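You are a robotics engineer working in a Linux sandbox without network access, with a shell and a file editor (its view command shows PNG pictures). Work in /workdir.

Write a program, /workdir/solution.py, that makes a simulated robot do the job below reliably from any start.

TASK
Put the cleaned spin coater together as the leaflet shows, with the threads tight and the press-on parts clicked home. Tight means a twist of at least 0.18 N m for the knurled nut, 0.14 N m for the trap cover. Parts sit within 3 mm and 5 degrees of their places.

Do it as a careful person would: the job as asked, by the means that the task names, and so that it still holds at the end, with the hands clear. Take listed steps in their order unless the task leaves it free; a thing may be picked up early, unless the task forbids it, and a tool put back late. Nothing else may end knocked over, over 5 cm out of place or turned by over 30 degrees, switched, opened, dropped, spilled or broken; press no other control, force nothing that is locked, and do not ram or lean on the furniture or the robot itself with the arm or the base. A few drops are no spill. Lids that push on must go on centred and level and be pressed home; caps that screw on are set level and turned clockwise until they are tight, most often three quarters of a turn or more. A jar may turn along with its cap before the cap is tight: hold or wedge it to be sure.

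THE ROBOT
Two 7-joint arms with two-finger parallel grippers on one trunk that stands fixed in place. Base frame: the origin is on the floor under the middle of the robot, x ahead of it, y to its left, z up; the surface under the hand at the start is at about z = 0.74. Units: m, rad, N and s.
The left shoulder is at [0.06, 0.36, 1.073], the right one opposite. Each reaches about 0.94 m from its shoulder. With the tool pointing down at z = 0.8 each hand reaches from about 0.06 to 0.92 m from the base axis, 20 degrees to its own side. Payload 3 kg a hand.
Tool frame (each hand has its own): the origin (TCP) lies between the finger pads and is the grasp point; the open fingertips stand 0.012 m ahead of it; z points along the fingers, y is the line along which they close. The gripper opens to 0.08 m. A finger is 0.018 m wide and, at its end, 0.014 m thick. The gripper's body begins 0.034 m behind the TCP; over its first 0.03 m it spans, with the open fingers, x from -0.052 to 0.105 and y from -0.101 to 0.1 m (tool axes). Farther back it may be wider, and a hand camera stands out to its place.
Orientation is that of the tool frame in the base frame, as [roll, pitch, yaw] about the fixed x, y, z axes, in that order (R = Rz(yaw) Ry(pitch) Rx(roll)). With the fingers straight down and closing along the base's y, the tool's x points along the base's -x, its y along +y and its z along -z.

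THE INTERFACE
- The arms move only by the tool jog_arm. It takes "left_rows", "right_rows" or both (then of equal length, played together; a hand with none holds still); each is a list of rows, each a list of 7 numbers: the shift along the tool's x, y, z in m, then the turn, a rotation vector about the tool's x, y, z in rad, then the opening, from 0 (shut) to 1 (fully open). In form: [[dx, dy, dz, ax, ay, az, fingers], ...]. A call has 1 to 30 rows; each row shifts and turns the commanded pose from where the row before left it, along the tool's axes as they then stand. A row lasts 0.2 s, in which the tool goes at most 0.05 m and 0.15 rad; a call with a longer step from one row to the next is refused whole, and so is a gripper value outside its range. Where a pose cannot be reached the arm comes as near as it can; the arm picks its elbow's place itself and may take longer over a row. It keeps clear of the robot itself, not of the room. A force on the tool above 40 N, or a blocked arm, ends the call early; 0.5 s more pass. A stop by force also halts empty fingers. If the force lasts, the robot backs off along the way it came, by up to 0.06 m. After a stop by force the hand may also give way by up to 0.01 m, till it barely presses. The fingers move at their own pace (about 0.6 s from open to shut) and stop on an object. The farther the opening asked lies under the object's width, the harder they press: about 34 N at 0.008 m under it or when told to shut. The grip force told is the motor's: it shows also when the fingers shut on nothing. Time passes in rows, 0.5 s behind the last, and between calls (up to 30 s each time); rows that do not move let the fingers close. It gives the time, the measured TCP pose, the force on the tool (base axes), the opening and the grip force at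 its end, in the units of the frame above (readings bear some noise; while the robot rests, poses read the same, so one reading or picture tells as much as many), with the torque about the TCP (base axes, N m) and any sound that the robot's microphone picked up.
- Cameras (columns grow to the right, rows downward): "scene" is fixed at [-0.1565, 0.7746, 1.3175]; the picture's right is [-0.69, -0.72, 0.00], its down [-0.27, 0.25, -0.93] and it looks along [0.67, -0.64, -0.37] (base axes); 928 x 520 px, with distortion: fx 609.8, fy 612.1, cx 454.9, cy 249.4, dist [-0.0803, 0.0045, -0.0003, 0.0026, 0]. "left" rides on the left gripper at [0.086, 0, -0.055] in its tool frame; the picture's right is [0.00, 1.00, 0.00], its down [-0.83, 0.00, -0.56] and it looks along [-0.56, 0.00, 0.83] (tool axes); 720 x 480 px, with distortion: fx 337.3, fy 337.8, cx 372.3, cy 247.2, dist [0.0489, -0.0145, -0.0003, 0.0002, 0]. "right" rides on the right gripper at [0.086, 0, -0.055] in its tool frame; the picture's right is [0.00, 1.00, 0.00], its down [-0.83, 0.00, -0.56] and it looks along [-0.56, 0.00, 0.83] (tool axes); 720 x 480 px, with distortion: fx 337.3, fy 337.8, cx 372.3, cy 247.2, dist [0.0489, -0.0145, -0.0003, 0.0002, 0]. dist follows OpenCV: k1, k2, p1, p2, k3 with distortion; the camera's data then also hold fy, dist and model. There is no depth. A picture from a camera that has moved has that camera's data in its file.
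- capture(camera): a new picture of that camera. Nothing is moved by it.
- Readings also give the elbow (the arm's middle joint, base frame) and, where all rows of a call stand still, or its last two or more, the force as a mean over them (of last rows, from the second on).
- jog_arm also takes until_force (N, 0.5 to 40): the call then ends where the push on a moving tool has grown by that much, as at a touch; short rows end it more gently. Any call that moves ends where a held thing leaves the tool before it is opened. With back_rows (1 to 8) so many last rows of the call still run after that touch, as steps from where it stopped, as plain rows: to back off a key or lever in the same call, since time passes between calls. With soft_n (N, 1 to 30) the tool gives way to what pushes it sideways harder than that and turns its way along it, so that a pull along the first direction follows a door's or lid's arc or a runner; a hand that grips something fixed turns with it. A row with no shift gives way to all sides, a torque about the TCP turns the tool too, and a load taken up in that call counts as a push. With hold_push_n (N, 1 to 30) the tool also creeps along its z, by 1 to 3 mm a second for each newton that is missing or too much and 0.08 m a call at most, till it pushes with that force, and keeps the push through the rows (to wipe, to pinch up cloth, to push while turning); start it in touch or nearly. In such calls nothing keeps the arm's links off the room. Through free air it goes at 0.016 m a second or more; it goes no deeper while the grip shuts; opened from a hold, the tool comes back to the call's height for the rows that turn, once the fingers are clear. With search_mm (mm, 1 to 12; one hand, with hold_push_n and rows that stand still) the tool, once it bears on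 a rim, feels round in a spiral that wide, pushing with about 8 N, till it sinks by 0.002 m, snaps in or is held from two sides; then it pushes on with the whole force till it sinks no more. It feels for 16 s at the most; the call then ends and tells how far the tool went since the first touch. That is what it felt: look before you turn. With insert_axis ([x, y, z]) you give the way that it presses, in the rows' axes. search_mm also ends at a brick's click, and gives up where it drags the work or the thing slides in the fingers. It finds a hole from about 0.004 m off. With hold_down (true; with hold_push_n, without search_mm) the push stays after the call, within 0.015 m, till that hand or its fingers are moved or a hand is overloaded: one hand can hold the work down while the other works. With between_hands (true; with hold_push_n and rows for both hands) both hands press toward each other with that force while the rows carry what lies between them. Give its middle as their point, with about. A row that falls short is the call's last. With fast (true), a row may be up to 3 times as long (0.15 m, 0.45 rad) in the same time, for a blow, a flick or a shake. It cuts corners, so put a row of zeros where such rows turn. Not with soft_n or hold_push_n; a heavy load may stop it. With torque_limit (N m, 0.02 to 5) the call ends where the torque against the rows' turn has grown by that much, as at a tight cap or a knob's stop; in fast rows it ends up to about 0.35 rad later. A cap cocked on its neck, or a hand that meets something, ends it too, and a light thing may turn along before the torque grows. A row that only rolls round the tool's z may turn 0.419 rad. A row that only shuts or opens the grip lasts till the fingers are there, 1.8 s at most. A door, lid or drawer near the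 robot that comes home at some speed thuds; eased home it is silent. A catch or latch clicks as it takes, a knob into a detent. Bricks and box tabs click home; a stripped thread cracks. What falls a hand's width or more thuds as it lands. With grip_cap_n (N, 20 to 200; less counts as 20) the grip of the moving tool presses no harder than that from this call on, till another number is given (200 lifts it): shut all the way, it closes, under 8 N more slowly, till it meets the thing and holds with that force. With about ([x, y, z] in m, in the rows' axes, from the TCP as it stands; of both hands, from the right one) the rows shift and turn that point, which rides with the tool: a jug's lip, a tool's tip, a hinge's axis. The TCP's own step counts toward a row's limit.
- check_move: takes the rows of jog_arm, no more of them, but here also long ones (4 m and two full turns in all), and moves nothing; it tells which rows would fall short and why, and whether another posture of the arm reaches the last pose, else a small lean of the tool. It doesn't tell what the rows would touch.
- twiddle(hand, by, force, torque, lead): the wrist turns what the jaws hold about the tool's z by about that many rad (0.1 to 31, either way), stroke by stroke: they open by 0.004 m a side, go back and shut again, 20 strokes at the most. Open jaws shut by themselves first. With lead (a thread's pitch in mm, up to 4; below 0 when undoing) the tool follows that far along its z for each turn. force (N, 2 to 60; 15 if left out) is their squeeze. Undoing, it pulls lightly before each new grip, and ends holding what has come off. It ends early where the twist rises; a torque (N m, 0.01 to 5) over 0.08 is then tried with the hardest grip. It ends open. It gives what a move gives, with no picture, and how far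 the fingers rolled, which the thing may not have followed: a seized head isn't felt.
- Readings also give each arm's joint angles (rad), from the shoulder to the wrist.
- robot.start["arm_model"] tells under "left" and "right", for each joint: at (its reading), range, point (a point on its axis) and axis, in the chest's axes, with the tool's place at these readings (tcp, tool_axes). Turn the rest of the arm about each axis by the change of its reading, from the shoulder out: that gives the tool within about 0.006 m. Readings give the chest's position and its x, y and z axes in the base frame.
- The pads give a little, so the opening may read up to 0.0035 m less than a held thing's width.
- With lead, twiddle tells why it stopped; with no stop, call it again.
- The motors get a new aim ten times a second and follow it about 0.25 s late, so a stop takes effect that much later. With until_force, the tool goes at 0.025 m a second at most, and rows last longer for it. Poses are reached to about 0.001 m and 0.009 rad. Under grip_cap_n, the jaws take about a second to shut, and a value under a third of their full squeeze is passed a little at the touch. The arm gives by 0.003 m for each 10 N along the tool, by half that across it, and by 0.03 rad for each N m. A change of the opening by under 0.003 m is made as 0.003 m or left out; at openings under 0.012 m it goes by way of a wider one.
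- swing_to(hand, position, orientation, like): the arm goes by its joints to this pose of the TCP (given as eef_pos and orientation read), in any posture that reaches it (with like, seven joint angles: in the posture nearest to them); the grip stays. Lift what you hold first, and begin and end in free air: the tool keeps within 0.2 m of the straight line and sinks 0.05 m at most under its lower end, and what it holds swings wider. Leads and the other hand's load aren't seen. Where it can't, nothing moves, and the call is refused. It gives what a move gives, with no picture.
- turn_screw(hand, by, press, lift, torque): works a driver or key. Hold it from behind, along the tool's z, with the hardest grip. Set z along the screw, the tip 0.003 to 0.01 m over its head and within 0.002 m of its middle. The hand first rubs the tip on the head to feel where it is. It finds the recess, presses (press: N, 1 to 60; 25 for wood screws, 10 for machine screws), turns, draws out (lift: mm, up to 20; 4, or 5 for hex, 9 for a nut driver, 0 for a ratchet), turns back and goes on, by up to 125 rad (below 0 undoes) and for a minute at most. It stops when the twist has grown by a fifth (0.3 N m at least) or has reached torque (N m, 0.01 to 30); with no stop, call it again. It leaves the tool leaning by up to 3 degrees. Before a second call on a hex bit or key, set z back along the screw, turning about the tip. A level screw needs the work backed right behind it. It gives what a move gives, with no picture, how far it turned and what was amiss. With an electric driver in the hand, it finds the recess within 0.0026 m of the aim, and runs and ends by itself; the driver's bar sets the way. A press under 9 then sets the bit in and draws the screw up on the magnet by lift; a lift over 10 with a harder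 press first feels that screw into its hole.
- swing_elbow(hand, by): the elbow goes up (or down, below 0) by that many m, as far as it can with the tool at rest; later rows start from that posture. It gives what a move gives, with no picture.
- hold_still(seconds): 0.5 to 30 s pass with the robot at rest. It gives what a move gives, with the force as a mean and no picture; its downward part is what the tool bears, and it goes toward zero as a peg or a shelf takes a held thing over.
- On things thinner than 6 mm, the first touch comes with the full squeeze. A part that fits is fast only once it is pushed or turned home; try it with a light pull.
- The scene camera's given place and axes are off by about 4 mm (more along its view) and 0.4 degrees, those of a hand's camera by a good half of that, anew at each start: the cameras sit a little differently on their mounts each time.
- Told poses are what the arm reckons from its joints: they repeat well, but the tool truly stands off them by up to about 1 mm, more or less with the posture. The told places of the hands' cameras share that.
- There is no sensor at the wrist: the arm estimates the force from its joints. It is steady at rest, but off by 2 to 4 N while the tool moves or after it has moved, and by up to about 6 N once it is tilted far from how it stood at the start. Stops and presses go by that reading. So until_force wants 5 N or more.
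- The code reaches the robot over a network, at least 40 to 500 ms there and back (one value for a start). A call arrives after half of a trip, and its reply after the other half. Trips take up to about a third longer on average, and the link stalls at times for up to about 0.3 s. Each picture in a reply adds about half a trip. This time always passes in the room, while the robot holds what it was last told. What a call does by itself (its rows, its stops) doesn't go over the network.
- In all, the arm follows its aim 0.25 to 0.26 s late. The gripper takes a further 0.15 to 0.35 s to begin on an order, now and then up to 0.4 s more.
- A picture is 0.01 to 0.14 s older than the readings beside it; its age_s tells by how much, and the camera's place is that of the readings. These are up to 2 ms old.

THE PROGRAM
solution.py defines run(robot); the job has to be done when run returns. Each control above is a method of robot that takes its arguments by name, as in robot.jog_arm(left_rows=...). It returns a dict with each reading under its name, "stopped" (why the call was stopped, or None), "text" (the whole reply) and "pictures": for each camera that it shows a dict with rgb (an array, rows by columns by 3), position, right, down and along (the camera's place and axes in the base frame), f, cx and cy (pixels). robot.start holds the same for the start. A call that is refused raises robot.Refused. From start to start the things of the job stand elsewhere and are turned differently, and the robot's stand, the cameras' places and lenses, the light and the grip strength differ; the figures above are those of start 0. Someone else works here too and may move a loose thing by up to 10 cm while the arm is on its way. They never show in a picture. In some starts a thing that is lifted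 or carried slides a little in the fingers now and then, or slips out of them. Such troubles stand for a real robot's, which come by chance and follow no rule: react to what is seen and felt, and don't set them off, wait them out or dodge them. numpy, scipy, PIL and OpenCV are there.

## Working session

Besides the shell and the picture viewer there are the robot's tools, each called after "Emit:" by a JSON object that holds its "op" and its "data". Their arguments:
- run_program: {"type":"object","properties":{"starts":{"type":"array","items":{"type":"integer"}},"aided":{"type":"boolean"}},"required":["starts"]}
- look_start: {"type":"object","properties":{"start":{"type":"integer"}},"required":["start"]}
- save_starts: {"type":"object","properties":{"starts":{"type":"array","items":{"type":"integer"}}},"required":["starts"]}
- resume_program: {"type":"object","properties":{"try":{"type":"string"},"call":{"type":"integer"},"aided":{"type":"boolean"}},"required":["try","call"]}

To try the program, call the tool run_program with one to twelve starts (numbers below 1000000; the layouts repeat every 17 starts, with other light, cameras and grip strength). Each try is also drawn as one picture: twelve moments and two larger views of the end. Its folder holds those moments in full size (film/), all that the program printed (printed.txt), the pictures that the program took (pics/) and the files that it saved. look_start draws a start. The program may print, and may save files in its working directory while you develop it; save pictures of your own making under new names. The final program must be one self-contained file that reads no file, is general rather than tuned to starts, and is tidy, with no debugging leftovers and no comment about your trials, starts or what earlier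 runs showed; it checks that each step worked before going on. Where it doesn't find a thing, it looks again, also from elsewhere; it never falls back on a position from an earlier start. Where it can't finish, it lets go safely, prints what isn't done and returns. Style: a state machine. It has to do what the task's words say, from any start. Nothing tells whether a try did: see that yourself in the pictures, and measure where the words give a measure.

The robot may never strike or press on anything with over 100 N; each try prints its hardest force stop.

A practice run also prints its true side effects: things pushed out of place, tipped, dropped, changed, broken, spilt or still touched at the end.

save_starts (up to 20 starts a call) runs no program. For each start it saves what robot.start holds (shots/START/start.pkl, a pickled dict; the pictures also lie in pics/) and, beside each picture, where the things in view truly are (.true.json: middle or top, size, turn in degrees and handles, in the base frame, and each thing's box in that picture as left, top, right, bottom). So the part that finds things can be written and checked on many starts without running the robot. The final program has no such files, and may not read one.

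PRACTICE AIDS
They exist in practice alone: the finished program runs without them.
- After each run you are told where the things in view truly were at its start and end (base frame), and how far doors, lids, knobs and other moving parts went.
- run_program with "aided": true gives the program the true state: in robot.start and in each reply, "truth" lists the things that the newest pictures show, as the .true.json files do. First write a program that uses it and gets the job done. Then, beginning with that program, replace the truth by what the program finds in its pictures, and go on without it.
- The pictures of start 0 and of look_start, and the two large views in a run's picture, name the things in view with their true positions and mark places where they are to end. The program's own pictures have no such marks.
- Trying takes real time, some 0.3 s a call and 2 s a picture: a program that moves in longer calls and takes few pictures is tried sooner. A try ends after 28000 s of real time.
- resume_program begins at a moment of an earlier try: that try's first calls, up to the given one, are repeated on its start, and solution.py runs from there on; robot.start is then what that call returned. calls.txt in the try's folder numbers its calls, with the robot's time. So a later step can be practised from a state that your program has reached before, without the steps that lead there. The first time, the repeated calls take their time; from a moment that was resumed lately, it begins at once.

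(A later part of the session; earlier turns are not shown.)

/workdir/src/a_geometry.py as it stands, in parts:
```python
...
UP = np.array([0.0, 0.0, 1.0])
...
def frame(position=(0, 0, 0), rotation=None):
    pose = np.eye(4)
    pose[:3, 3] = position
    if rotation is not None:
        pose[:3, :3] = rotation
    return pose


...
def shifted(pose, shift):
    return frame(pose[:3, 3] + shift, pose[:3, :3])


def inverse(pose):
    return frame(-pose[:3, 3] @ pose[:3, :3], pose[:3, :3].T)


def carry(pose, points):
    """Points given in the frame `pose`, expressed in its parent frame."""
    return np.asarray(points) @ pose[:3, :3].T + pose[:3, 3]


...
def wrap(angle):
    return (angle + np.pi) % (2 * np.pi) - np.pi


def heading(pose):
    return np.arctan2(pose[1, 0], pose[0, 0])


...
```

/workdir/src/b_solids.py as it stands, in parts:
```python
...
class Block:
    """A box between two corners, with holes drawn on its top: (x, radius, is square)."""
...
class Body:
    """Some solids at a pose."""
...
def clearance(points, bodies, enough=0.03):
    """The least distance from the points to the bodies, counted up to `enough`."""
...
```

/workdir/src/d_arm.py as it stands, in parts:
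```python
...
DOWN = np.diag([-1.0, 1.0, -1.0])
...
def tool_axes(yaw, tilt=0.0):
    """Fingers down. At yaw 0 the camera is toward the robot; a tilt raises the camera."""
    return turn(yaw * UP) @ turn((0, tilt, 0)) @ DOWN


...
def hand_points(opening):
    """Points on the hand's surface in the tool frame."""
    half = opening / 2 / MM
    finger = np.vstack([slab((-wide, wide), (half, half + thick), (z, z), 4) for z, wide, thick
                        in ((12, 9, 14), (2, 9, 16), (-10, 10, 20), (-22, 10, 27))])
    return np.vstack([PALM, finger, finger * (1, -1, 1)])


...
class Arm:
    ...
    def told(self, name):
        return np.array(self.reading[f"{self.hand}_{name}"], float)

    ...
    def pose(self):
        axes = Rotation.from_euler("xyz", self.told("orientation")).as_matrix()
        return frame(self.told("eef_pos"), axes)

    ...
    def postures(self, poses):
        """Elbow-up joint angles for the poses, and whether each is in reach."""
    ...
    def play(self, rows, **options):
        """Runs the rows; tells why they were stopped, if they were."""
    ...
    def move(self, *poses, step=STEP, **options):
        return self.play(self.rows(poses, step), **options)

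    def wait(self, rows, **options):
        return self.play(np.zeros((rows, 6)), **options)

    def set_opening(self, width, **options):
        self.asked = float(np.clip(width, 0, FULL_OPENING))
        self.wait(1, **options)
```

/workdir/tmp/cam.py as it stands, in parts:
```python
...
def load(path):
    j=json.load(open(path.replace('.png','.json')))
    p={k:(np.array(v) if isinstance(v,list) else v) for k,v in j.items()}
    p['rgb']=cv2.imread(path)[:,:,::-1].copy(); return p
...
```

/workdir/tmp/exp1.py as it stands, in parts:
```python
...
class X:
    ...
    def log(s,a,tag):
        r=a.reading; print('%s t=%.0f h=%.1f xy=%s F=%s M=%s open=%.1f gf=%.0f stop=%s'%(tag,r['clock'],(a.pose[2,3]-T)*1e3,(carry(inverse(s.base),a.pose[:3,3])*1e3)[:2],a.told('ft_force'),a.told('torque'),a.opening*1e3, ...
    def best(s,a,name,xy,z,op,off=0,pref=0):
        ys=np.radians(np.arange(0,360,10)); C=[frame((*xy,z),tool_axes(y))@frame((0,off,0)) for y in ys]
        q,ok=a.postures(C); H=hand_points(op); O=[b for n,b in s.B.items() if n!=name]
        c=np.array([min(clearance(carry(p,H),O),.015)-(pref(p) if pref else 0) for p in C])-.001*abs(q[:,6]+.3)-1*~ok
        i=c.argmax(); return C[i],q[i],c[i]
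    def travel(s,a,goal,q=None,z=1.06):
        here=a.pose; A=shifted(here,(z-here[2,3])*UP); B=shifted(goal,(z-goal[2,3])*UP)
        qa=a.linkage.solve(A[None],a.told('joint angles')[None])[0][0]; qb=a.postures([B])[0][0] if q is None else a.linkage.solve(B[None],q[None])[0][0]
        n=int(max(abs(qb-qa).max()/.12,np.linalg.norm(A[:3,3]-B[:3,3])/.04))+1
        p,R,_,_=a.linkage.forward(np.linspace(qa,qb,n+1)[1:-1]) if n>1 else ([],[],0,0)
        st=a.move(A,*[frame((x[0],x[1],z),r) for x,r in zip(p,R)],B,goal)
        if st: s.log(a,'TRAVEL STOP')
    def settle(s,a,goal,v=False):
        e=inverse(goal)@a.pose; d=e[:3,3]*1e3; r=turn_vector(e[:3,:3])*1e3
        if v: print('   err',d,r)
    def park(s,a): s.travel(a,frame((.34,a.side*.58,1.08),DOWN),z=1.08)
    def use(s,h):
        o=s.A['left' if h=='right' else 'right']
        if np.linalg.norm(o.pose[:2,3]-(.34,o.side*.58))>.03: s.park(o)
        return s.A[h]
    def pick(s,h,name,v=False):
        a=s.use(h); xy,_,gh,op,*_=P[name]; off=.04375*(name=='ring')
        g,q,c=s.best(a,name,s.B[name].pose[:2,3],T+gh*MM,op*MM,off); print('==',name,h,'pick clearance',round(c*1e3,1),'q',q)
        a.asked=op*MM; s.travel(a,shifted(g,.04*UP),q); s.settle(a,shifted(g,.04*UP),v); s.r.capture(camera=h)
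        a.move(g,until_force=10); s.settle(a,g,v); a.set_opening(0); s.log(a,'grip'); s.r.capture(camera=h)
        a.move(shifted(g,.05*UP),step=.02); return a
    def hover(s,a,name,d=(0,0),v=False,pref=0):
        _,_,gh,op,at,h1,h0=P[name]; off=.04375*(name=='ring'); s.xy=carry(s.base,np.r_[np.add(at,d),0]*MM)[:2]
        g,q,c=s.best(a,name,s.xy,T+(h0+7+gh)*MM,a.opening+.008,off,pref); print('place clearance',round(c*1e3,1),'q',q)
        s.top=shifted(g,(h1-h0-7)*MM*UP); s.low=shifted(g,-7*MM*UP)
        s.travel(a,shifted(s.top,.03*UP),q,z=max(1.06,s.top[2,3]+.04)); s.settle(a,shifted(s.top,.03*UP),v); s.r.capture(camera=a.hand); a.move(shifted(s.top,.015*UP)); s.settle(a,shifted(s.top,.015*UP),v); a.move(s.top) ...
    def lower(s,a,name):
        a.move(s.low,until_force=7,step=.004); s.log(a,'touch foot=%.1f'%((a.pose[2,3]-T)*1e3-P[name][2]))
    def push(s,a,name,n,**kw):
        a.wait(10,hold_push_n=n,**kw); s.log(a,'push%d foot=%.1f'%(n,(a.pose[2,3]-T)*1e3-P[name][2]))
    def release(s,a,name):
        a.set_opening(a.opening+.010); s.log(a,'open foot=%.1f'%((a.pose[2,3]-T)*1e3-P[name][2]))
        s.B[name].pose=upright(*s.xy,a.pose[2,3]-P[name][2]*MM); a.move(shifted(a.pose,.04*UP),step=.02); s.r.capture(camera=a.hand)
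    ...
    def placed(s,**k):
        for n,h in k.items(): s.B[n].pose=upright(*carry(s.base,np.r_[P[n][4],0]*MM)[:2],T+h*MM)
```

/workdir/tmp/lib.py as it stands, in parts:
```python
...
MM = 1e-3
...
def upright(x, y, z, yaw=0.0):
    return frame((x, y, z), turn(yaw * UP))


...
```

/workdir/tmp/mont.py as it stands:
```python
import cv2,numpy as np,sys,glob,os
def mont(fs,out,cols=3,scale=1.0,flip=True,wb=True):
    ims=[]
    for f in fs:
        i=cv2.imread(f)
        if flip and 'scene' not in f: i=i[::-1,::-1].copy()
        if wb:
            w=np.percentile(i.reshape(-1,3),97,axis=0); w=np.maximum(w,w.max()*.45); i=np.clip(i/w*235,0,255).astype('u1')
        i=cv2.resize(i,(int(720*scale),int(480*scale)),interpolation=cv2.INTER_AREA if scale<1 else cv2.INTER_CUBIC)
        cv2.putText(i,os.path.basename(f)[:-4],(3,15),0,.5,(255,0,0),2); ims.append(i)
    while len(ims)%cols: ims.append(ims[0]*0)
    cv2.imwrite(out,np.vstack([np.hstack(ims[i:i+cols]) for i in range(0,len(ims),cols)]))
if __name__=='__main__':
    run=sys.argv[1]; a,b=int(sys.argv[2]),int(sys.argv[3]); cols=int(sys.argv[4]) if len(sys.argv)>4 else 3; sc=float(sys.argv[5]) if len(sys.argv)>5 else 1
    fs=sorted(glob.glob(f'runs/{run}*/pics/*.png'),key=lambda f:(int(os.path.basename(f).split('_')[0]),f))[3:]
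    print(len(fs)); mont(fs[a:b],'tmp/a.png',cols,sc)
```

View /workdir/tmp/b.png

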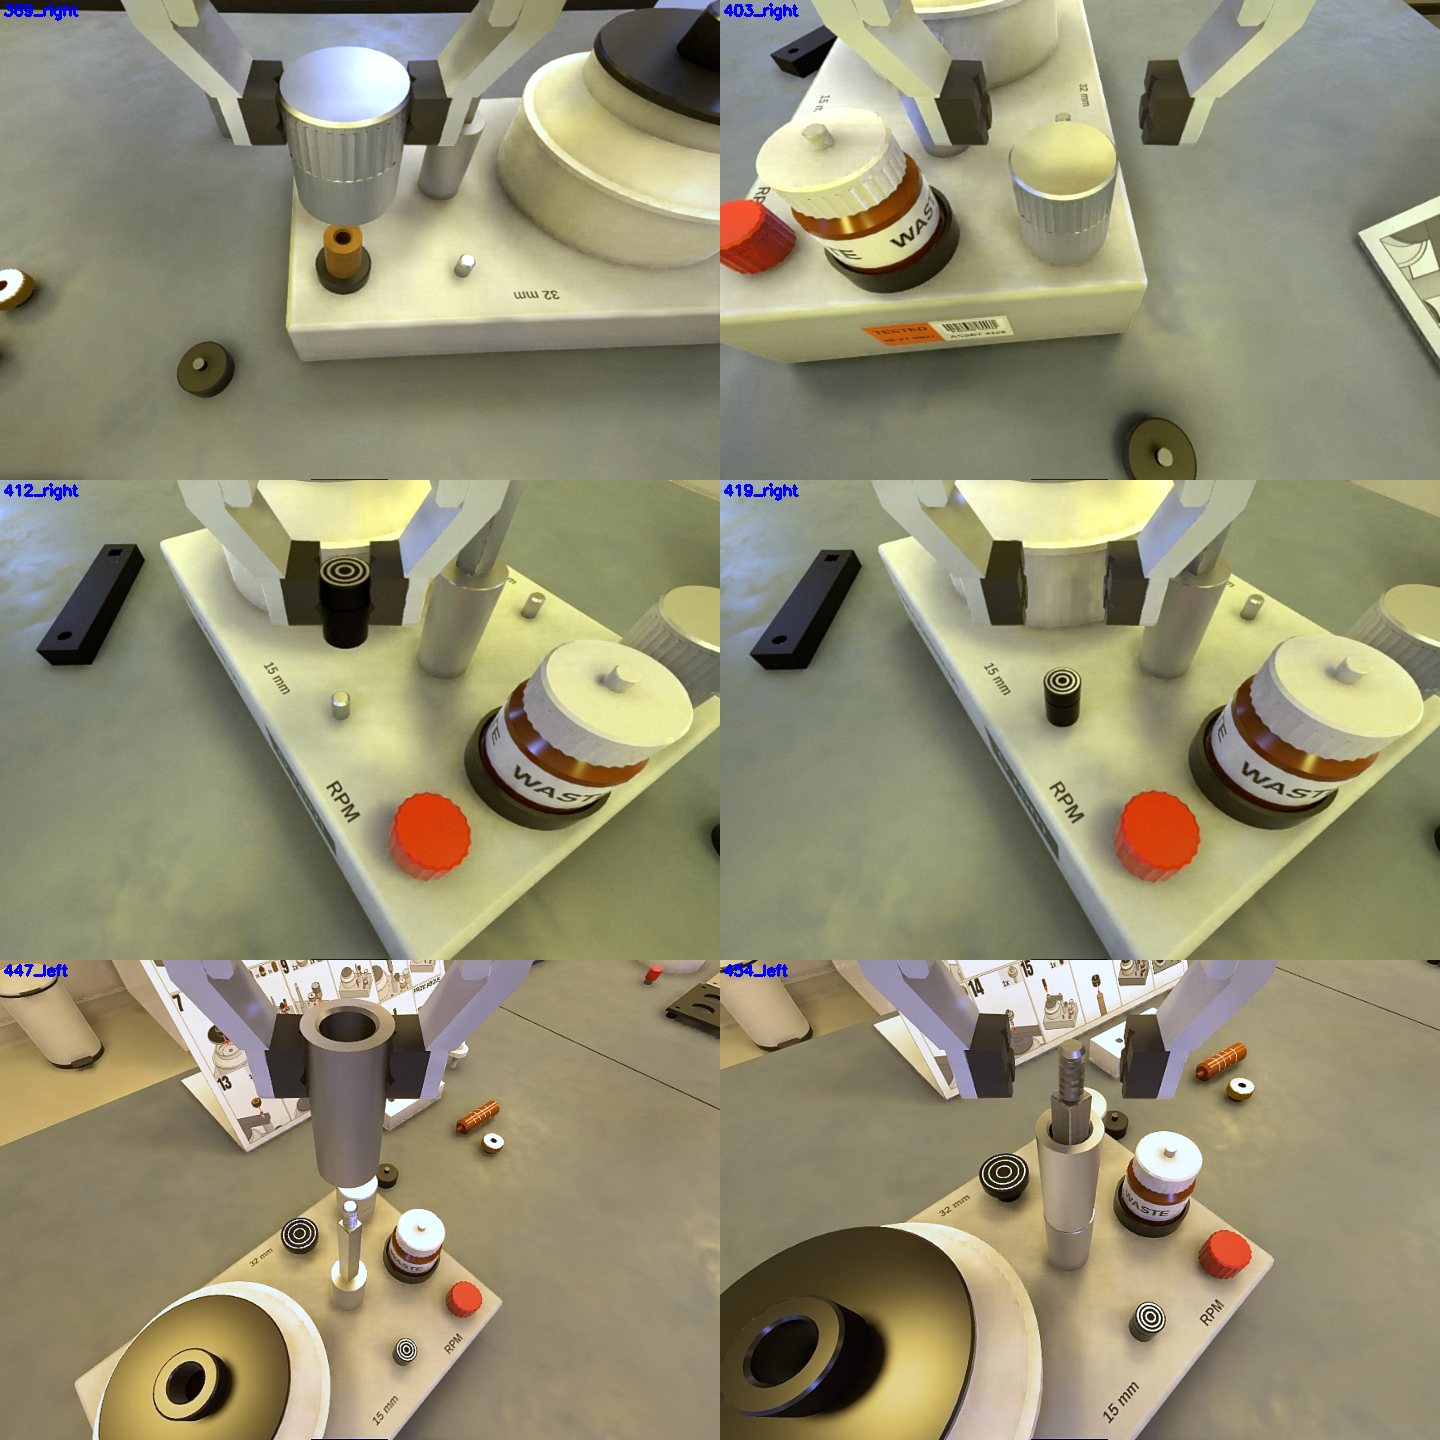

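```bash
cd /workdir
python3 - <<'E'
s=open('tmp/exp1.py').read()
s=s.replace("a.move(shifted(s.top,.015*UP)); s.settle(a,shifted(s.top,.015*UP),v); a.move(s.top); s.settle","s.tr(a,shifted(s.top,.015*UP)); s.settle(a,shifted(s.top,.015*UP),v); s.tr(a,s.top); s.settle")
s=s.replace("a.move(g,until_force=10)","s.tr(a,shifted(g,.015*UP),until_force=10); s.settle(a,shifted(g,.015*UP),v); s.tr(a,g,until_force=10)").replace("a.move(s.low,until_force=7,step=.004)","s.tr(a,s.low,until_force=7,step=.004)")
s=s.replace("and 'stopped in' not in k","and 'stopped in' not in k and 'so far' not in k").replace("str(r['stopped'])[:150]","str(r['stopped'])[:100]")
s+='''    def tr(s,a,goal,**k): return a.move(frame(goal[:3,3],a.pose[:3,:3]),**k)
'''
open('tmp/exp1.py','w').write(s)
E
cat > tmp/run1.py <<'E'
def run(robot):
    x=X(robot); x.placed(bowl=62,guard=75.3,large=95.6,adapter=114.5,ring=97.8,lid=131,knob=64.5,jar=62.8,bronze=71,cap=104.5,cover=65,small=63,medium=63,sleeve=113)
    post=carry(x.base,(.047,0,0)); a=x.use('right'); bear=lambda p: wrap(np.arctan2(*carry(inverse(p),post)[1::-1])-np.pi)
    g,q,c=x.best(a,'cover',x.B['cover'].pose[:2,3],T+.103,.046,pref=lambda p:abs(bear(p)-.8)); a.asked=.046
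    x.travel(a,shifted(g,.02*UP),q); x.tr(a,g); a.set_opening(0)
    for k in range(10):
        if k: a.set_opening(.045); a.play([[0,0,0,0,0,(bear(a.pose)-.8)/4]]*4); x.tr(a,g); a.set_opening(0)
        x.log(a,'regrip')
        st=a.play([[0,0,0,0,0,.1]]*16,torque_limit=.25); x.log(a,'stroke bearing %.2f'%bear(a.pose))
        if st: break
    a.wait(3); x.log(a,'rest'); a.set_opening(.046); x.log(a,'open'); a.move(shifted(a.pose,.04*UP)); robot.capture(camera='right')
    # dispense arm
    a=x.use('left'); a.asked=.045; g=frame((.422,.325,T+.014),tool_axes(np.radians(62))); x.travel(a,shifted(g,.04*UP)); robot.capture(camera='left'); x.tr(a,g,until_force=10); a.set_opening(0); x.log(a,'grip arm'); robot.capture(camera='left')
    a.move(shifted(g,.05*UP),step=.02); g=x.base@frame((-.0055,0,.208+.014),tool_axes(0)); x.travel(a,shifted(g,.03*UP)); robot.capture(camera='left'); x.tr(a,shifted(g,.015*UP)); x.settle(a,shifted(g,.015*UP),1); x.tr(a,g); x.settle(a,g,1)
    x.tr(a,shifted(g,-.042*UP),until_force=7,step=.004); x.log(a,'arm touch')
    if a.pose[2,3]>T+.188: a.wait(10,hold_push_n=12,search_mm=5); x.log(a,'search')
    a.wait(10,hold_push_n=12); x.log(a,'arm push'); a.set_opening(.04); a.move(shifted(a.pose,.04*UP)); robot.capture(camera='left')
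    x.B['arm'].pose=x.base@frame((-.0055,0,.171))
    a=x.pick('right','nut',True); x.hover(a,'nut',v=True); x.lower(a,'nut'); x.log(a,'yaw %.2f'%heading(a.pose))
    for by in (1.,2.5,12,12,12):
        a.reading=robot.twiddle(hand='right',by=by,torque=.25,lead=1.25); x.log(a,'twiddle yaw %.2f'%heading(a.pose))
        if a.reading['stopped']: break
    a.asked=.04; a.move(shifted(a.pose,.04*UP)); robot.capture(camera='right'); x.B['nut'].pose=x.base@frame((.047,0,.187))
    a=x.pick('right','filter',True); x.hover(a,'filter',v=True); x.lower(a,'filter'); x.push(a,'filter',10); x.push(a,'filter',25); x.release(a,'filter')
    x.park(a)
E
cat src/a_geometry.py src/b_solids.py src/d_arm.py tmp/exp1.py tmp/run1.py > solution.py; python3 -c "import solution"
```

```text
(no output)
```

Emit:
{"op": "resume_program", "data": {"try": "010_start9", "call": 405}}

```text
start 9: the program ran to its end; ended at 1076 s after 86 calls; force stops 1, the hardest at 45 N; side effects: none; picture: runs/011_start9/film.png
truly, at the start (base frame, m): coater base middle [0.578, 0.143, 0.842], turned -87.0 degrees; catch bowl middle [0.555, 0.381, 0.761], turned -90.0 degrees; spindle guard middle [0.377, 0.192, 0.746], turned -5.0 degrees; fragment adapter middle [0.688, -0.367, 0.745], turned -125.0 degrees; splash ring middle [0.781, 0.348, 0.759], turned -104.0 degrees; coater lid middle [0.594, 0.547, 0.753], turned -77.0 degrees; post sleeve middle [0.449, -0.076, 0.769], turned -3.0 degrees; dispense arm middle [0.422, 0.325, 0.748], turned 62.0 degrees; syringe filter middle [0.774, -0.287, 0.762], turned -78.0 degrees; bronze element middle [0.376, -0.32, 0.752], turned 34.0 degrees; waste jar middle [0.531, -0.07, 0.765], turned -52.0 degrees; medium chuck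 middle [0.425, 0.022, 0.751], turned -135.0 degrees; small chuck middle [0.506, -0.351, 0.751], turned -126.0 degrees; large chuck middle [0.481, -0.173, 0.751], turned 30.0 degrees; knurled nut middle [0.626, -0.189, 0.748], turned -175.0 degrees; resist syringe middle [0.669, -0.209, 0.751], turned 87.0 degrees
truly, at the end (base frame, m): coater base middle [0.578, 0.143, 0.842], turned -87.0 degrees; catch bowl middle [0.576, 0.202, 0.824], turned -70.0 degrees; fragment adapter middle [0.576, 0.201, 0.857], turned -85.0 degrees; splash ring middle [0.576, 0.202, 0.857], turned -124.0 degrees; coater lid middle [0.577, 0.202, 0.884], turned -105.0 degrees; post sleeve middle [0.581, 0.096, 0.882], turned 32.0 degrees; dispense arm middle [0.422, 0.325, 0.748], turned 62.0 degrees; syringe filter middle [0.578, 0.203, 0.894], turned -9.0 degrees; waste jar middle [0.571, 0.032, 0.828], turned -162.0 degrees; medium chuck middle [0.643, 0.099, 0.814], turned 166.0 degrees; small chuck middle [0.52, 0.093, 0.814], turned -83.0 degrees; knurled nut middle [0.58, 0.096, 0.935], turned -174.0 degrees; resist syringe middle [0.669, -0.209, 0.751], turned 87.0 degrees; syringe head middle [0.678, -0.047, 0.751], turned 13.0 degrees; trap cover middle [0.641, 0.036, 0.824], turned -146.0 degrees; vent cap middle [0.571, 0.032, 0.853], turned 163.0 degrees
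-1.07 -0.07 -1.  ] [5.59 0.01 3.2 ]
top t=846 h=223.0 xy=[45.93  0.12] F=[ 0.1  1.  -0.6] M=[-0.18 -0.06  0.24] open=25.9 gf=43 stop=None {}
touch foot=202.6 t=848 h=216.6 xy=[46.93  0.07] F=[-0.9  1.1  0.4] M=[-0.3   0.01  0.15] open=25.9 gf=43 stop=stopped in row 4 (right hand): the force on the tool changed by as much as was asked; the commanded  {}
yaw -1.57 t=848 h=216.6 xy=[46.93  0.07] F=[-0.9  1.1  0.4] M=[-0.3   0.01  0.15] open=25.9 gf=43 stop=stopped in row 4 (right hand): the force on the tool changed by as much as was asked; the commanded  {}
twiddle yaw -2.57 t=854 h=216.8 xy=[46.64  0.39] F=[-0.5  0.  -0.2] M=[-0.12 -0.09  0.14] open=41.2 gf=0 stop=None {'fingers rolled': 0.995, 'strokes': 1}
twiddle yaw -2.96 t=872 h=215.9 xy=[47.36 -1.25] F=[-0.2  0.9  0.4] M=[-0.26 -0.1   0.22] open=40.1 gf=0 stop=None {'fingers rolled': 2.496, 'strokes': 3}
twiddle yaw -2.40 t=924 h=213.7 xy=[47.   -0.53] F=[-1.4 -0.4  0.5] M=[-0.08 -0.2   0.13] open=39.2 gf=0 stop=None {'fingers rolled': 12.008, 'strokes': 5}
twiddle yaw -1.83 t=977 h=211.1 xy=[47.76 -1.27] F=[-1.   0.   0.3] M=[-0.19 -0.05  0.11] open=39.2 gf=0 stop=None {'fingers rolled': 12.008, 'strokes': 6}
twiddle yaw -3.10 t=1030 h=209.3 xy=[47.46 -1.35] F=[-1.2  0.5  0. ] M=[-0.24  0.01  0.19] open=39.2 gf=0 stop=the twist at the wrist rose to the torque asked for {'fingers rolled': 11.519, 'strokes': 6}
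== filter right pick clearance 14.9 q [ 0.1   0.92 -0.    1.44  0.    0.77 -0.25]
   err [ 0.89 -0.1  -0.4 ] [1.59 2.   1.47]
   err [-0.44 -0.26 -0.3 ] [1.59 2.   3.47]
   err [-0.23  0.34 -0.4 ] [1.59 2.   3.47]
grip t=1042 h=33.6 xy=[439.48 173.81] F=[-1.5  1.  -0.2] M=[-0.25 -0.03  0.27] open=28.6 gf=43 stop=None {}
place clearance 3.4 q [ 0.83  0.84 -0.    1.16  0.    1.14 -0.74]
   err [ 2.4  3.5 -3.4] [ 5.59 -5.01 -1.78]
   err [-0.4 -0.2 -0.1] [ 3.59 -4.   -1.79]
   err [ 0.3 -0.3  1.1] [ 3.59 -4.   -1.79]
top t=1052 h=227.9 xy=[-57.69   0.28] F=[-0.3  0.9  0.2] M=[-0.19 -0.06  0.18] open=28.6 gf=43 stop=None {}
touch foot=149.9 t=1055 h=183.9 xy=[-57.69   0.19] F=[-1.1  1.  -0.5] M=[-0.28 -0.11  0.22] open=28.6 gf=43 stop=None {}
push10 foot=135.8 t=1058 h=169.8 xy=[-58.67   0.63] F=[-2.3 -0.7  9.6] M=[-0.39 -0.14  0.34] open=28.6 gf=43 stop=None {}
push25 foot=135.5 t=1061 h=169.5 xy=[-58.86   0.74] F=[-6.3 -3.8 25.5] M=[-0.46  0.02  0.37] open=28.6 gf=43 stop=None {}
open foot=136.5 t=1063 h=170.5 xy=[-58.84   1.24] F=[-1.8  1.  -0.9] M=[-0.25 -0.16  0.24] open=38.5 gf=0 stop=None {}
```

```bash
cd /workdir; head -44 runs/011_start9/printed.txt | sed -e 's/stop=None {}//' | cut -c1-250; ls runs/011_start9/pics | grep png | tr '\n' ' '; tail -2 runs/011_start9/calls.txt
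```

```text
regrip t=727 h=103.7 xy=[110.62  57.73] F=[-1.8 -1.1  0.3] M=[-0.12 -0.08  0.18] open=35.6 gf=43 
stroke bearing -0.80 t=731 h=103.3 xy=[111.38  56.79] F=[-4.4 -4.5  1.3] M=[-0.04 -0.14  0.13] open=35.6 gf=43 
regrip t=738 h=103.1 xy=[110.66  58.53] F=[-0.9  0.   1.1] M=[-0.14 -0.08  0.13] open=36.4 gf=43 
stroke bearing -0.79 t=742 h=102.6 xy=[111.88  56.87] F=[-7.4 -4.5  2.6] M=[-0.2   0.07  0.18] open=36.4 gf=43 
regrip t=749 h=102.5 xy=[110.51  57.44] F=[-1.2 -0.7 -1.4] M=[-0.29 -0.14  0.19] open=35.5 gf=43 
stroke bearing -0.81 t=754 h=101.9 xy=[110.58  56.83] F=[-3.6 -4.9 -1.2] M=[-0.07 -0.22  0.16] open=35.5 gf=43 
regrip t=760 h=103.1 xy=[110.56  58.54] F=[-0.9 -2.6  0.5] M=[-0.23 -0.1   0.31] open=36.2 gf=43 
stroke bearing -0.78 t=764 h=102.6 xy=[111.98  56.86] F=[-6.6 -7.4  2.8] M=[0.05 0.18 0.14] open=36.2 gf=43 
regrip t=770 h=103.0 xy=[110.49  57.14] F=[-4.5 -2.6  1. ] M=[-0.15 -0.09  0.27] open=35.3 gf=43 
stroke bearing -0.49 t=774 h=102.8 xy=[110.68  56.83] F=[-2.6  0.8  0.3] M=[-0.2  -0.14  0.14] open=35.3 gf=43 stop=stopped in row 14 (right hand): the torque grew by the amount asked; the commanded pose is now the m {}
rest t=776 h=102.8 xy=[110.68  56.83] F=[-2.5  1.3 -0.3] M=[-0.2  -0.13  0.15] open=35.3 gf=43 
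open t=777 h=102.7 xy=[110.78  56.82] F=[-2.   0.5 -0.4] M=[-0.21 -0.12  0.25] open=46.3 gf=0 
grip arm t=797 h=28.4 xy=[-188.7  -148.29] F=[-0.5 -0.5  3.1] M=[ 0.11 -0.12 -0.16] open=0.0 gf=25 
   err [0.72 0.37 0.3 ] [ 1.59 -0.   -3.33]
   err [-0.33 -0.68  0.1 ] [ 1.59 -0.   -3.33]
arm touch t=814 h=180.7 xy=[-5.    0.71] F=[1.1 0.2 0.4] M=[-0.02  0.19  0.11] open=0.0 gf=26 
arm push t=817 h=157.8 xy=[-4.35  1.78] F=[-0.8  0.4 12.5] M=[-0.58  0.01  0.12] open=0.0 gf=25 
== nut right pick clearance 14.9 q [ 0.29  0.67 -0.    2.02  0.    0.45 -0.23]
   err [ 0.12  0.19 -0.8 ] [-3.59  2.    0.01]
   err [ 0.14 -0.04  0.8 ] [-3.59  2.    0.01]
   err [ 0.14 -0.04 -0.1 ] [-3.59  2.    0.01]
grip t=837 h=14.1 xy=[334.66  30.46] F=[-0.8  0.5 -0.8] M=[-0.07 -0.12  0.19] open=25.9 gf=43 
place clearance 1.9 q [ 0.72  0.58 -0.    1.6   0.    0.97 -0.85]
   err [-0.97  1.63  0.3 ] [5.59 0.01 3.2 ]
   err [0.43 0.13 1.1 ] [3.59 2.01 3.2 ]
   err [-1.07 -0.07 -1.  ] [5.59 0.01 3.2 ]
top t=846 h=223.0 xy=[45.93  0.12] F=[ 0.1  1.  -0.6] M=[-0.18 -0.06  0.24] open=25.9 gf=43 
touch foot=202.6 t=848 h=216.6 xy=[46.93  0.07] F=[-0.9  1.1  0.4] M=[-0.3   0.01  0.15] open=25.9 gf=43 stop=stopped in row 4 (right hand): the force on the tool changed by as much as was asked; the commanded  {}
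yaw -1.57 t=848 h=216.6 xy=[46.93  0.07] F=[-0.9  1.1  0.4] M=[-0.3   0.01  0.15] open=25.9 gf=43 stop=stopped in row 4 (right hand): the force on the tool changed by as much as was asked; the commanded  {}
twiddle yaw -2.57 t=854 h=216.8 xy=[46.64  0.39] F=[-0.5  0.  -0.2] M=[-0.12 -0.09  0.14] open=41.2 gf=0 stop=None {'fingers rolled': 0.995, 'strokes': 1}
twiddle yaw -2.96 t=872 h=215.9 xy=[47.36 -1.25] F=[-0.2  0.9  0.4] M=[-0.26 -0.1   0.22] open=40.1 gf=0 stop=None {'fingers rolled': 2.496, 'strokes': 3}
twiddle yaw -2.40 t=924 h=213.7 xy=[47.   -0.53] F=[-1.4 -0.4  0.5] M=[-0.08 -0.2   0.13] open=39.2 gf=0 stop=None {'fingers rolled': 12.008, 'strokes': 5}
twiddle yaw -1.83 t=977 h=211.1 xy=[47.76 -1.27] F=[-1.   0.   0.3] M=[-0.19 -0.05  0.11] open=39.2 gf=0 stop=None {'fingers rolled': 12.008, 'strokes': 6}
twiddle yaw -3.10 t=1030 h=209.3 xy=[47.46 -1.35] F=[-1.2  0.5  0. ] M=[-0.24  0.01  0.19] open=39.2 gf=0 stop=the twist at the wrist rose to the torque asked for {'fingers rolled': 11.519, 'strokes': 6}
== filter right pick clearance 14.9 q [ 0.1   0.92 -0.    1.44  0.    0.77 -0.25]
   err [ 0.89 -0.1  -0.4 ] [1.59 2.   1.47]
   err [-0.44 -0.26 -0.3 ] [1.59 2.   3.47]
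   err [-0.23  0.34 -0.4 ] [1.59 2.   3.47]
grip t=1042 h=33.6 xy=[439.48 173.81] F=[-1.5  1.  -0.2] M=[-0.25 -0.03  0.27] open=28.6 gf=43 
place clearance 3.4 q [ 0.83  0.84 -0.    1.16  0.    1.14 -0.74]
   err [ 2.4  3.5 -3.4] [ 5.59 -5.01 -1.78]
   err [-0.4 -0.2 -0.1] [ 3.59 -4.   -1.79]
   err [ 0.3 -0.3  1.1] [ 3.59 -4.   -1.79]
top t=1052 h=227.9 xy=[-57.69   0.28] F=[-0.3  0.9  0.2] M=[-0.19 -0.06  0.18] open=28.6 gf=43 
487_right.png 491_left.png 494_left.png 499_left.png 506_left.png 509_right.png 513_right.png 517_right.png 530_right.png 532_right.png 536_right.png 539_right.png 547_right.png 490 1071.8 s jog_arm
491 1075.4 s jog_arm
```

```bash
cd /workdir
python3 - <<'E'
import sys; sys.path.insert(0,'tmp')
from mont import mont
import glob
fs=[glob.glob(f'runs/011_start9/pics/{i:03d}_*.png')[0] for i in (491,494,517,530)]
mont(fs,'tmp/b.png',2,1.0)
E
grep -n capture runs/011_start9/calls.txt | tr '\n' ';'
```

```text
7:7 13.0 s capture;14:14 22.0 s capture;21:21 32.5 s capture;32:32 49.7 s capture;38:38 58.8 s capture;45:45 67.9 s capture;52:52 77.9 s capture;63:63 95.3 s capture;69:69 105.2 s capture;76:76 114.1 s capture;83:83 125.2 s capture;94:94 142.4 s capture;101:101 156.3 s capture;108:108 165.4 s capture;115:115 177.4 s capture;126:126 194.8 s capture;134:134 214.4 s capture;141:141 222.9 s capture;148:148 233.5 s capture;159:159 250.8 s capture;165:165 260.1 s capture;172:172 269.3 s capture;179:179 280.1 s capture;190:190 297.2 s capture;196:196 308.2 s capture;203:203 317.3 s capture;211:211 331.6 s capture;222:222 348.8 s capture;228:228 360.7 s capture;235:235 369.5 s capture;242:242 382.2 s capture;253:253 399.2 s capture;257:257 410.9 s capture;264:264 419.3 s capture;271:271 430.9 s capture;282:282 447.6 s capture;288:288 456.6 s capture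;295:295 465.5 s capture;302:302 475.5 s capture;313:313 492.3 s capture;317:317 504.6 s capture;320:320 509.5 s capture;324:324 522.8 s capture;356:356 603.2 s capture;358:358 609.2 s capture;361:361 613.6 s capture;364:364 621.1 s capture;371:371 631.7 s capture;375:375 646.2 s capture;378:378 651.1 s capture;381:381 658.5 s capture;389:389 676.5 s capture;391:391 681.8 s capture;394:394 686.3 s capture;397:397 692.0 s capture;404:404 706.2 s capture;434:434 778.4 s capture;438:438 792.4 s capture;441:441 797.1 s capture;445:445 809.0 s capture;452:452 820.6 s capture;455:455 832.0 s capture;459:459 837.5 s capture;462:462 843.6 s capture;472:472 1031.4 s capture;474:474 1036.7 s capture;478:478 1042.6 s capture;481:481 1049.9 s capture;489:489 1064.8 s capture;
```

View /workdir/tmp/b.png

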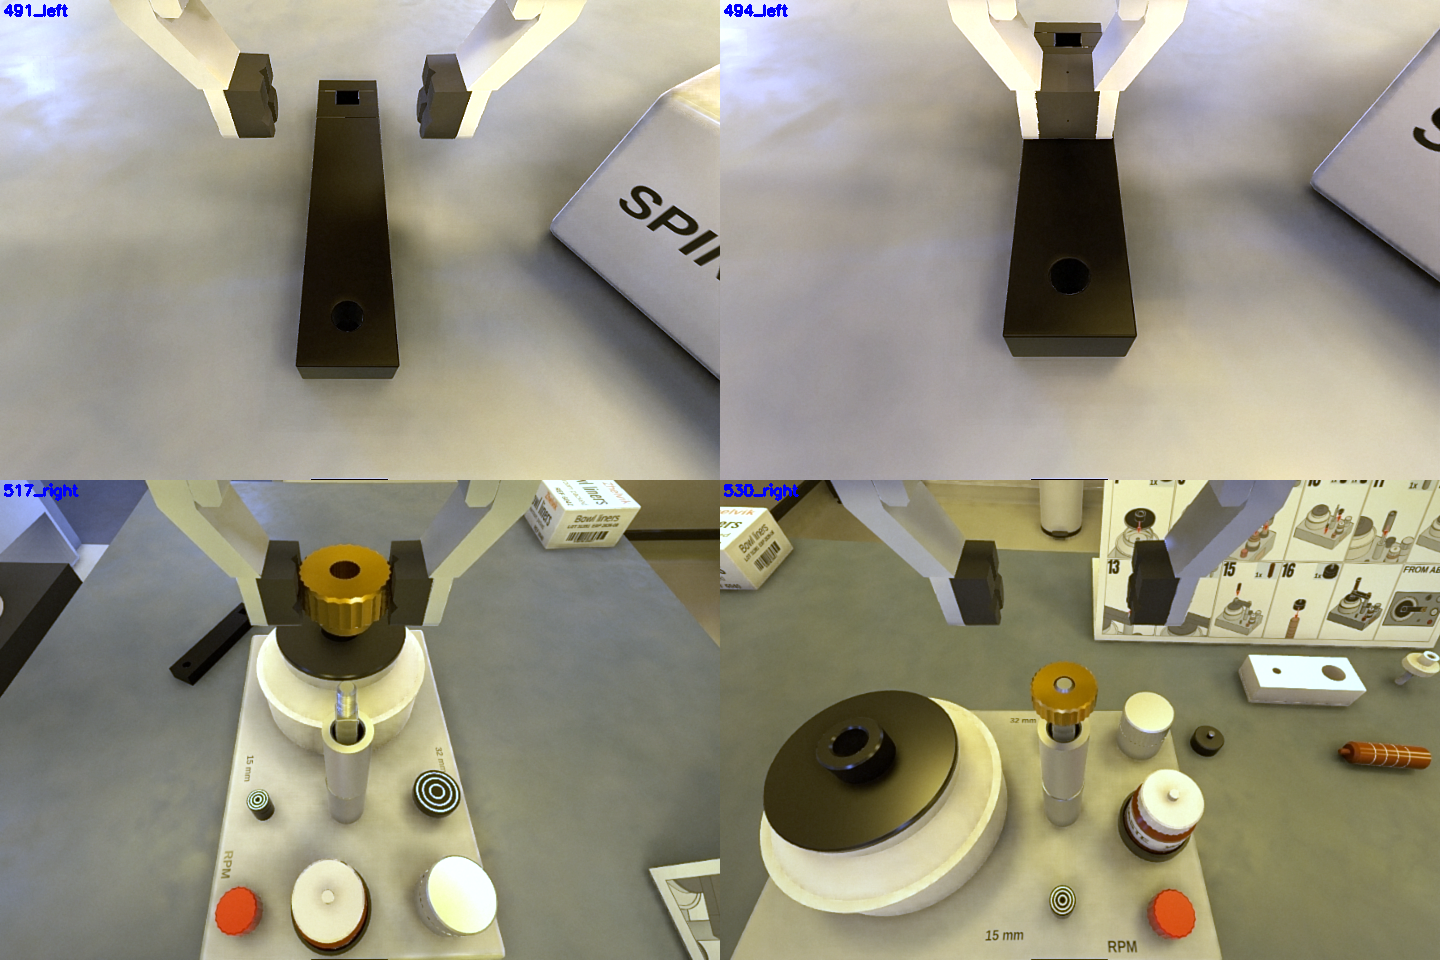

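```bash
cd /workdir
cat src/a_geometry.py src/b_solids.py src/d_arm.py > tmp/lib.py; cat > tmp/truth.py <<'E'
import json,glob
def truth(n):
    out={}
    for f in glob.glob(f'/workdir/shots/{n%17}/pics/*.true.json'):
        for t in json.load(open(f))['things']: out[t['name']]=t
    return out
E
cat > tmp/t2.py <<'E'
from lib import *
from truth import truth
T=.74
for n in range(17):
    t=truth(n); b=t.get('coater base')
    if not b: print(n,'no base',len(t)); continue
    base=Body([Block((-140,-90,0),(140,90,63))],upright(*b['centre'][:2],T,np.radians(b['yaw'])))
    s=f"{n} n={len(t)} base {b['centre'][:2]} {b['yaw']} "
    for name,offs,op in (('dispense arm',(0,20,-20,35,-35,50,-50),.045),('resist syringe',(0,10,-10,20,-20),.036)):
        if name not in t: s+=' | no '+name; continue
        p=upright(*t[name]['centre'][:2],T+.014,np.radians(t[name]['yaw'])); H=hand_points(op)
        best=lambda tilts:max((round(clearance(carry(p@frame((o*MM,0,0),tool_axes(y,np.radians(k))),H),[base])*1e3),-abs(o),-abs(k)) for o in offs for y in (0,np.pi) for k in tilts)
        s+=f" | {name[:4]} {t[name]['centre'][:2]} mid {round(clearance(carry(p@frame(rotation=tool_axes(0)),H),[base])*1e3)} {best([0])} {best([0,15,30,-15])}"
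    print(s)
E
python3 tmp/t2.py
```

```text
0 n=16 base [0.66, 0.009] -87.0  | disp [0.856, 0.097] mid 24 (30, -20, 0) (30, 0, -15) | resi [0.482, -0.171] mid -4 (30, 0, 0) (30, 0, 0)
1 n=16 base [0.486, 0.2] -14.0  | disp [0.661, 0.673] mid 30 (30, 0, 0) (30, 0, 0) | resi [0.335, -0.172] mid 30 (30, 0, 0) (30, 0, 0)
2 n=16 base [0.597, 0.159] -94.0  | disp [0.718, 0.528] mid 30 (30, 0, 0) (30, 0, 0) | resi [0.528, -0.204] mid 30 (30, 0, 0) (30, 0, 0)
3 n=16 base [0.856, -0.218] -15.0  | disp [0.49, -0.452] mid 30 (30, 0, 0) (30, 0, 0) | resi [0.527, 0.085] mid 30 (30, 0, 0) (30, 0, 0)
4 n=16 base [0.585, 0.091] -90.0  | disp [0.803, 0.457] mid 30 (30, 0, 0) (30, 0, 0) | resi [0.558, -0.341] mid 30 (30, 0, 0) (30, 0, 0)
5 n=16 base [0.538, 0.104] 175.0  | disp [0.671, 0.321] mid 30 (30, 0, 0) (30, 0, 0) | resi [0.562, -0.358] mid 30 (30, 0, 0) (30, 0, 0)
6 n=16 base [0.584, 0.164] 28.0  | disp [0.748, 0.6] mid 30 (30, 0, 0) (30, 0, 0) | resi [0.636, -0.254] mid 30 (30, 0, 0) (30, 0, 0)
7 n=16 base [0.436, 0.096] -174.0  | no dispense arm | resi [0.557, -0.065] mid -5 (11, -20, 0) (30, -20, -30)
8 n=16 base [0.561, 0.037] -180.0  | disp [0.824, 0.423] mid 30 (30, 0, 0) (30, 0, 0) | resi [0.795, -0.424] mid 30 (30, 0, 0) (30, 0, 0)
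9 n=16 base [0.578, 0.143] -87.0  | disp [0.422, 0.325] mid -15 (23, -50, 0) (30, -50, -15) | resi [0.669, -0.209] mid 30 (30, 0, 0) (30, 0, 0)
10 n=16 base [0.585, 0.091] -90.0  | disp [0.569, 0.522] mid 30 (30, 0, 0) (30, 0, 0) | resi [0.508, -0.128] mid -15 (-5, -20, 0) (7, -20, -30)
11 n=16 base [0.585, 0.141] -90.0  | disp [0.79, 0.526] mid 30 (30, 0, 0) (30, 0, 0) | resi [0.707, -0.402] mid 30 (30, 0, 0) (30, 0, 0)
12 n=16 base [0.459, 0.113] -63.0  | disp [0.626, 0.552] mid 30 (30, 0, 0) (30, 0, 0) | resi [0.758, -0.247] mid 30 (30, 0, 0) (30, 0, 0)
13 n=16 base [0.424, -0.096] -177.0  | disp [0.667, 0.414] mid 30 (30, 0, 0) (30, 0, 0) | resi [0.571, -0.59] mid 30 (30, 0, 0) (30, 0, 0)
14 n=16 base [0.597, 0.141] -89.0  | disp [0.731, 0.573] mid 30 (30, 0, 0) (30, 0, 0) | resi [0.732, -0.28] mid 30 (30, 0, 0) (30, 0, 0)
15 n=16 base [0.463, 0.091] 5.0  | disp [0.693, 0.447] mid 30 (30, 0, 0) (30, 0, 0) | resi [0.512, -0.095] mid -4 (0, -20, 0) (5, -20, -30)
16 n=16 base [0.43, 0.042] 15.0  | disp [0.523, 0.486] mid 30 (30, 0, 0) (30, 0, 0) | resi [0.748, -0.04] mid 30 (30, 0, 0) (30, 0, 0)
```

```bash
cd /workdir; cat > tmp/run1.py <<'E'
def run(robot):
    x=X(robot); x.placed(bowl=62,guard=75.3,large=95.6,adapter=114.5,ring=97.8,lid=131,knob=64.5,jar=62.8,bronze=71,cap=104.5,cover=63,small=63,medium=63,sleeve=113)
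    a=x.use('left'); a.asked=.045; p=upright(.422,.325,T,np.radians(62)); g=p@frame((-.048,0,.014),DOWN); x.travel(a,shifted(g,.04*UP)); x.tr(a,g,until_force=10); a.set_opening(0); x.log(a,'grip arm'); robot.capture(camera='left')
    a.move(shifted(g,.05*UP),step=.02); p=upright(.52,.42,T,0); g=p@frame((-.048,0,.014),DOWN); a.move(shifted(g,.05*UP)); a.move(shifted(g,-.002*UP),until_force=7); a.set_opening(.045); a.move(shifted(g,.04*UP))
    g=p@frame((.028,0,.014),DOWN); a.move(shifted(g,.04*UP)); robot.capture(camera='left'); x.tr(a,g,until_force=10); a.set_opening(0); x.log(a,'grip arm'); robot.capture(camera='left')
    a.move(shifted(g,.05*UP),step=.02); g=x.base@frame((-.0055+.028,0,.208+.014),DOWN); x.travel(a,shifted(g,.03*UP)); robot.capture(camera='left'); x.tr(a,shifted(g,.015*UP)); x.settle(a,shifted(g,.015*UP),1); x.tr(a,g); x.settle(a,g,1)
    x.tr(a,shifted(g,-.042*UP),until_force=7,step=.004); x.log(a,'arm touch')
    if a.pose[2,3]>T+.188: a.wait(10,hold_push_n=12,search_mm=5); x.log(a,'search')
    a.wait(10,hold_push_n=12); x.log(a,'arm push'); a.set_opening(.04); a.move(shifted(a.pose,.04*UP)); robot.capture(camera='left')
    x.B['arm'].pose=x.base@frame((-.0055,0,.171))
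    a=x.pick('right','nut'); x.hover(a,'nut'); x.lower(a,'nut'); x.push(a,'nut',10,search_mm=4)
    for k in range(14):
        room=a.reading["right joints allow a turn about the tool's z of"]; here=a.pose
        if k: a.set_opening(.036); n=int((-room[1]-.4)/.41); a.play([[0,0,0,0,0,-.41]]*n); x.tr(a,frame((*x.xy,here[2,3]))); a.set_opening(0)
        room=a.reading["right joints allow a turn about the tool's z of"]; q=a.told('joint angles')[6]; n=int((room[0]-.4)/.2)
        st=a.play([[0,0,.2/6.28*.00125,0,0,.2]]*n,torque_limit=.25); x.log(a,'stroke %.2f of %.2f'%(a.told('joint angles')[6]-q,n*.2))
        if st: break
    for k in range(14):
        a.play([[0,0,0,0,0,.02],[0]*6,[0]*6]); print('  q7 %.3f Mz %.2f'%(a.told('joint angles')[6],a.told('torque')[2]),a.reading.get('heard'))
        if a.told('torque')[2]>.75: break
    a.set_opening(.04); x.log(a,'open'); a.move(shifted(a.pose,.04*UP)); robot.capture(camera='right'); x.B['nut'].pose=x.base@frame((.047,0,.187))
    a=x.pick('right','filter'); x.hover(a,'filter'); x.lower(a,'filter'); x.push(a,'filter',10); x.push(a,'filter',25); x.release(a,'filter')
    # syringe: tip toward +y
    a.asked=.036; g=frame((.669,-.209-.008,T+.0135),tool_axes(np.radians(87))); x.travel(a,shifted(g,.04*UP)); robot.capture(camera='right'); x.tr(a,g,until_force=10); a.set_opening(0); x.log(a,'grip syr'); robot.capture(camera='right')
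    a.move(shifted(g,.05*UP),step=.02)
    sp=carry(x.base,(-.058,0,0)); R=tool_axes(np.radians(120-180),np.pi/2); g=frame((*sp[:2],T+.255),R); g=shifted(g,-.0025*R[:,2])
    print(a.postures([g])); x.travel(a,shifted(g,.03*UP),z=1.08); x.log(a,'horizontal'); print(a.told('joint angles')); x.settle(a,shifted(g,.03*UP),1); robot.capture(camera='right'); robot.capture(camera='scene')
    x.tr(a,g); x.settle(a,g,1); robot.capture(camera='right')
    x.tr(a,shifted(g,-.02*UP),until_force=7,step=.003); x.log(a,'syr touch'); robot.capture(camera='right')
    a.wait(10,hold_push_n=22,search_mm=4,insert_axis=[-1,0,0]); x.log(a,'syr search'); robot.capture(camera='right')
    a.set_opening(.04); a.move(a.pose@frame((0,0,-.05))); robot.capture(camera='right'); x.travel(a,frame((.55,-.1,1.1),DOWN),z=1.12); print(a.told('joint angles'))
E
cat src/a_geometry.py src/b_solids.py src/d_arm.py tmp/exp1.py tmp/run1.py > solution.py; python3 -c "import solution"
```

```text
(no output)
```

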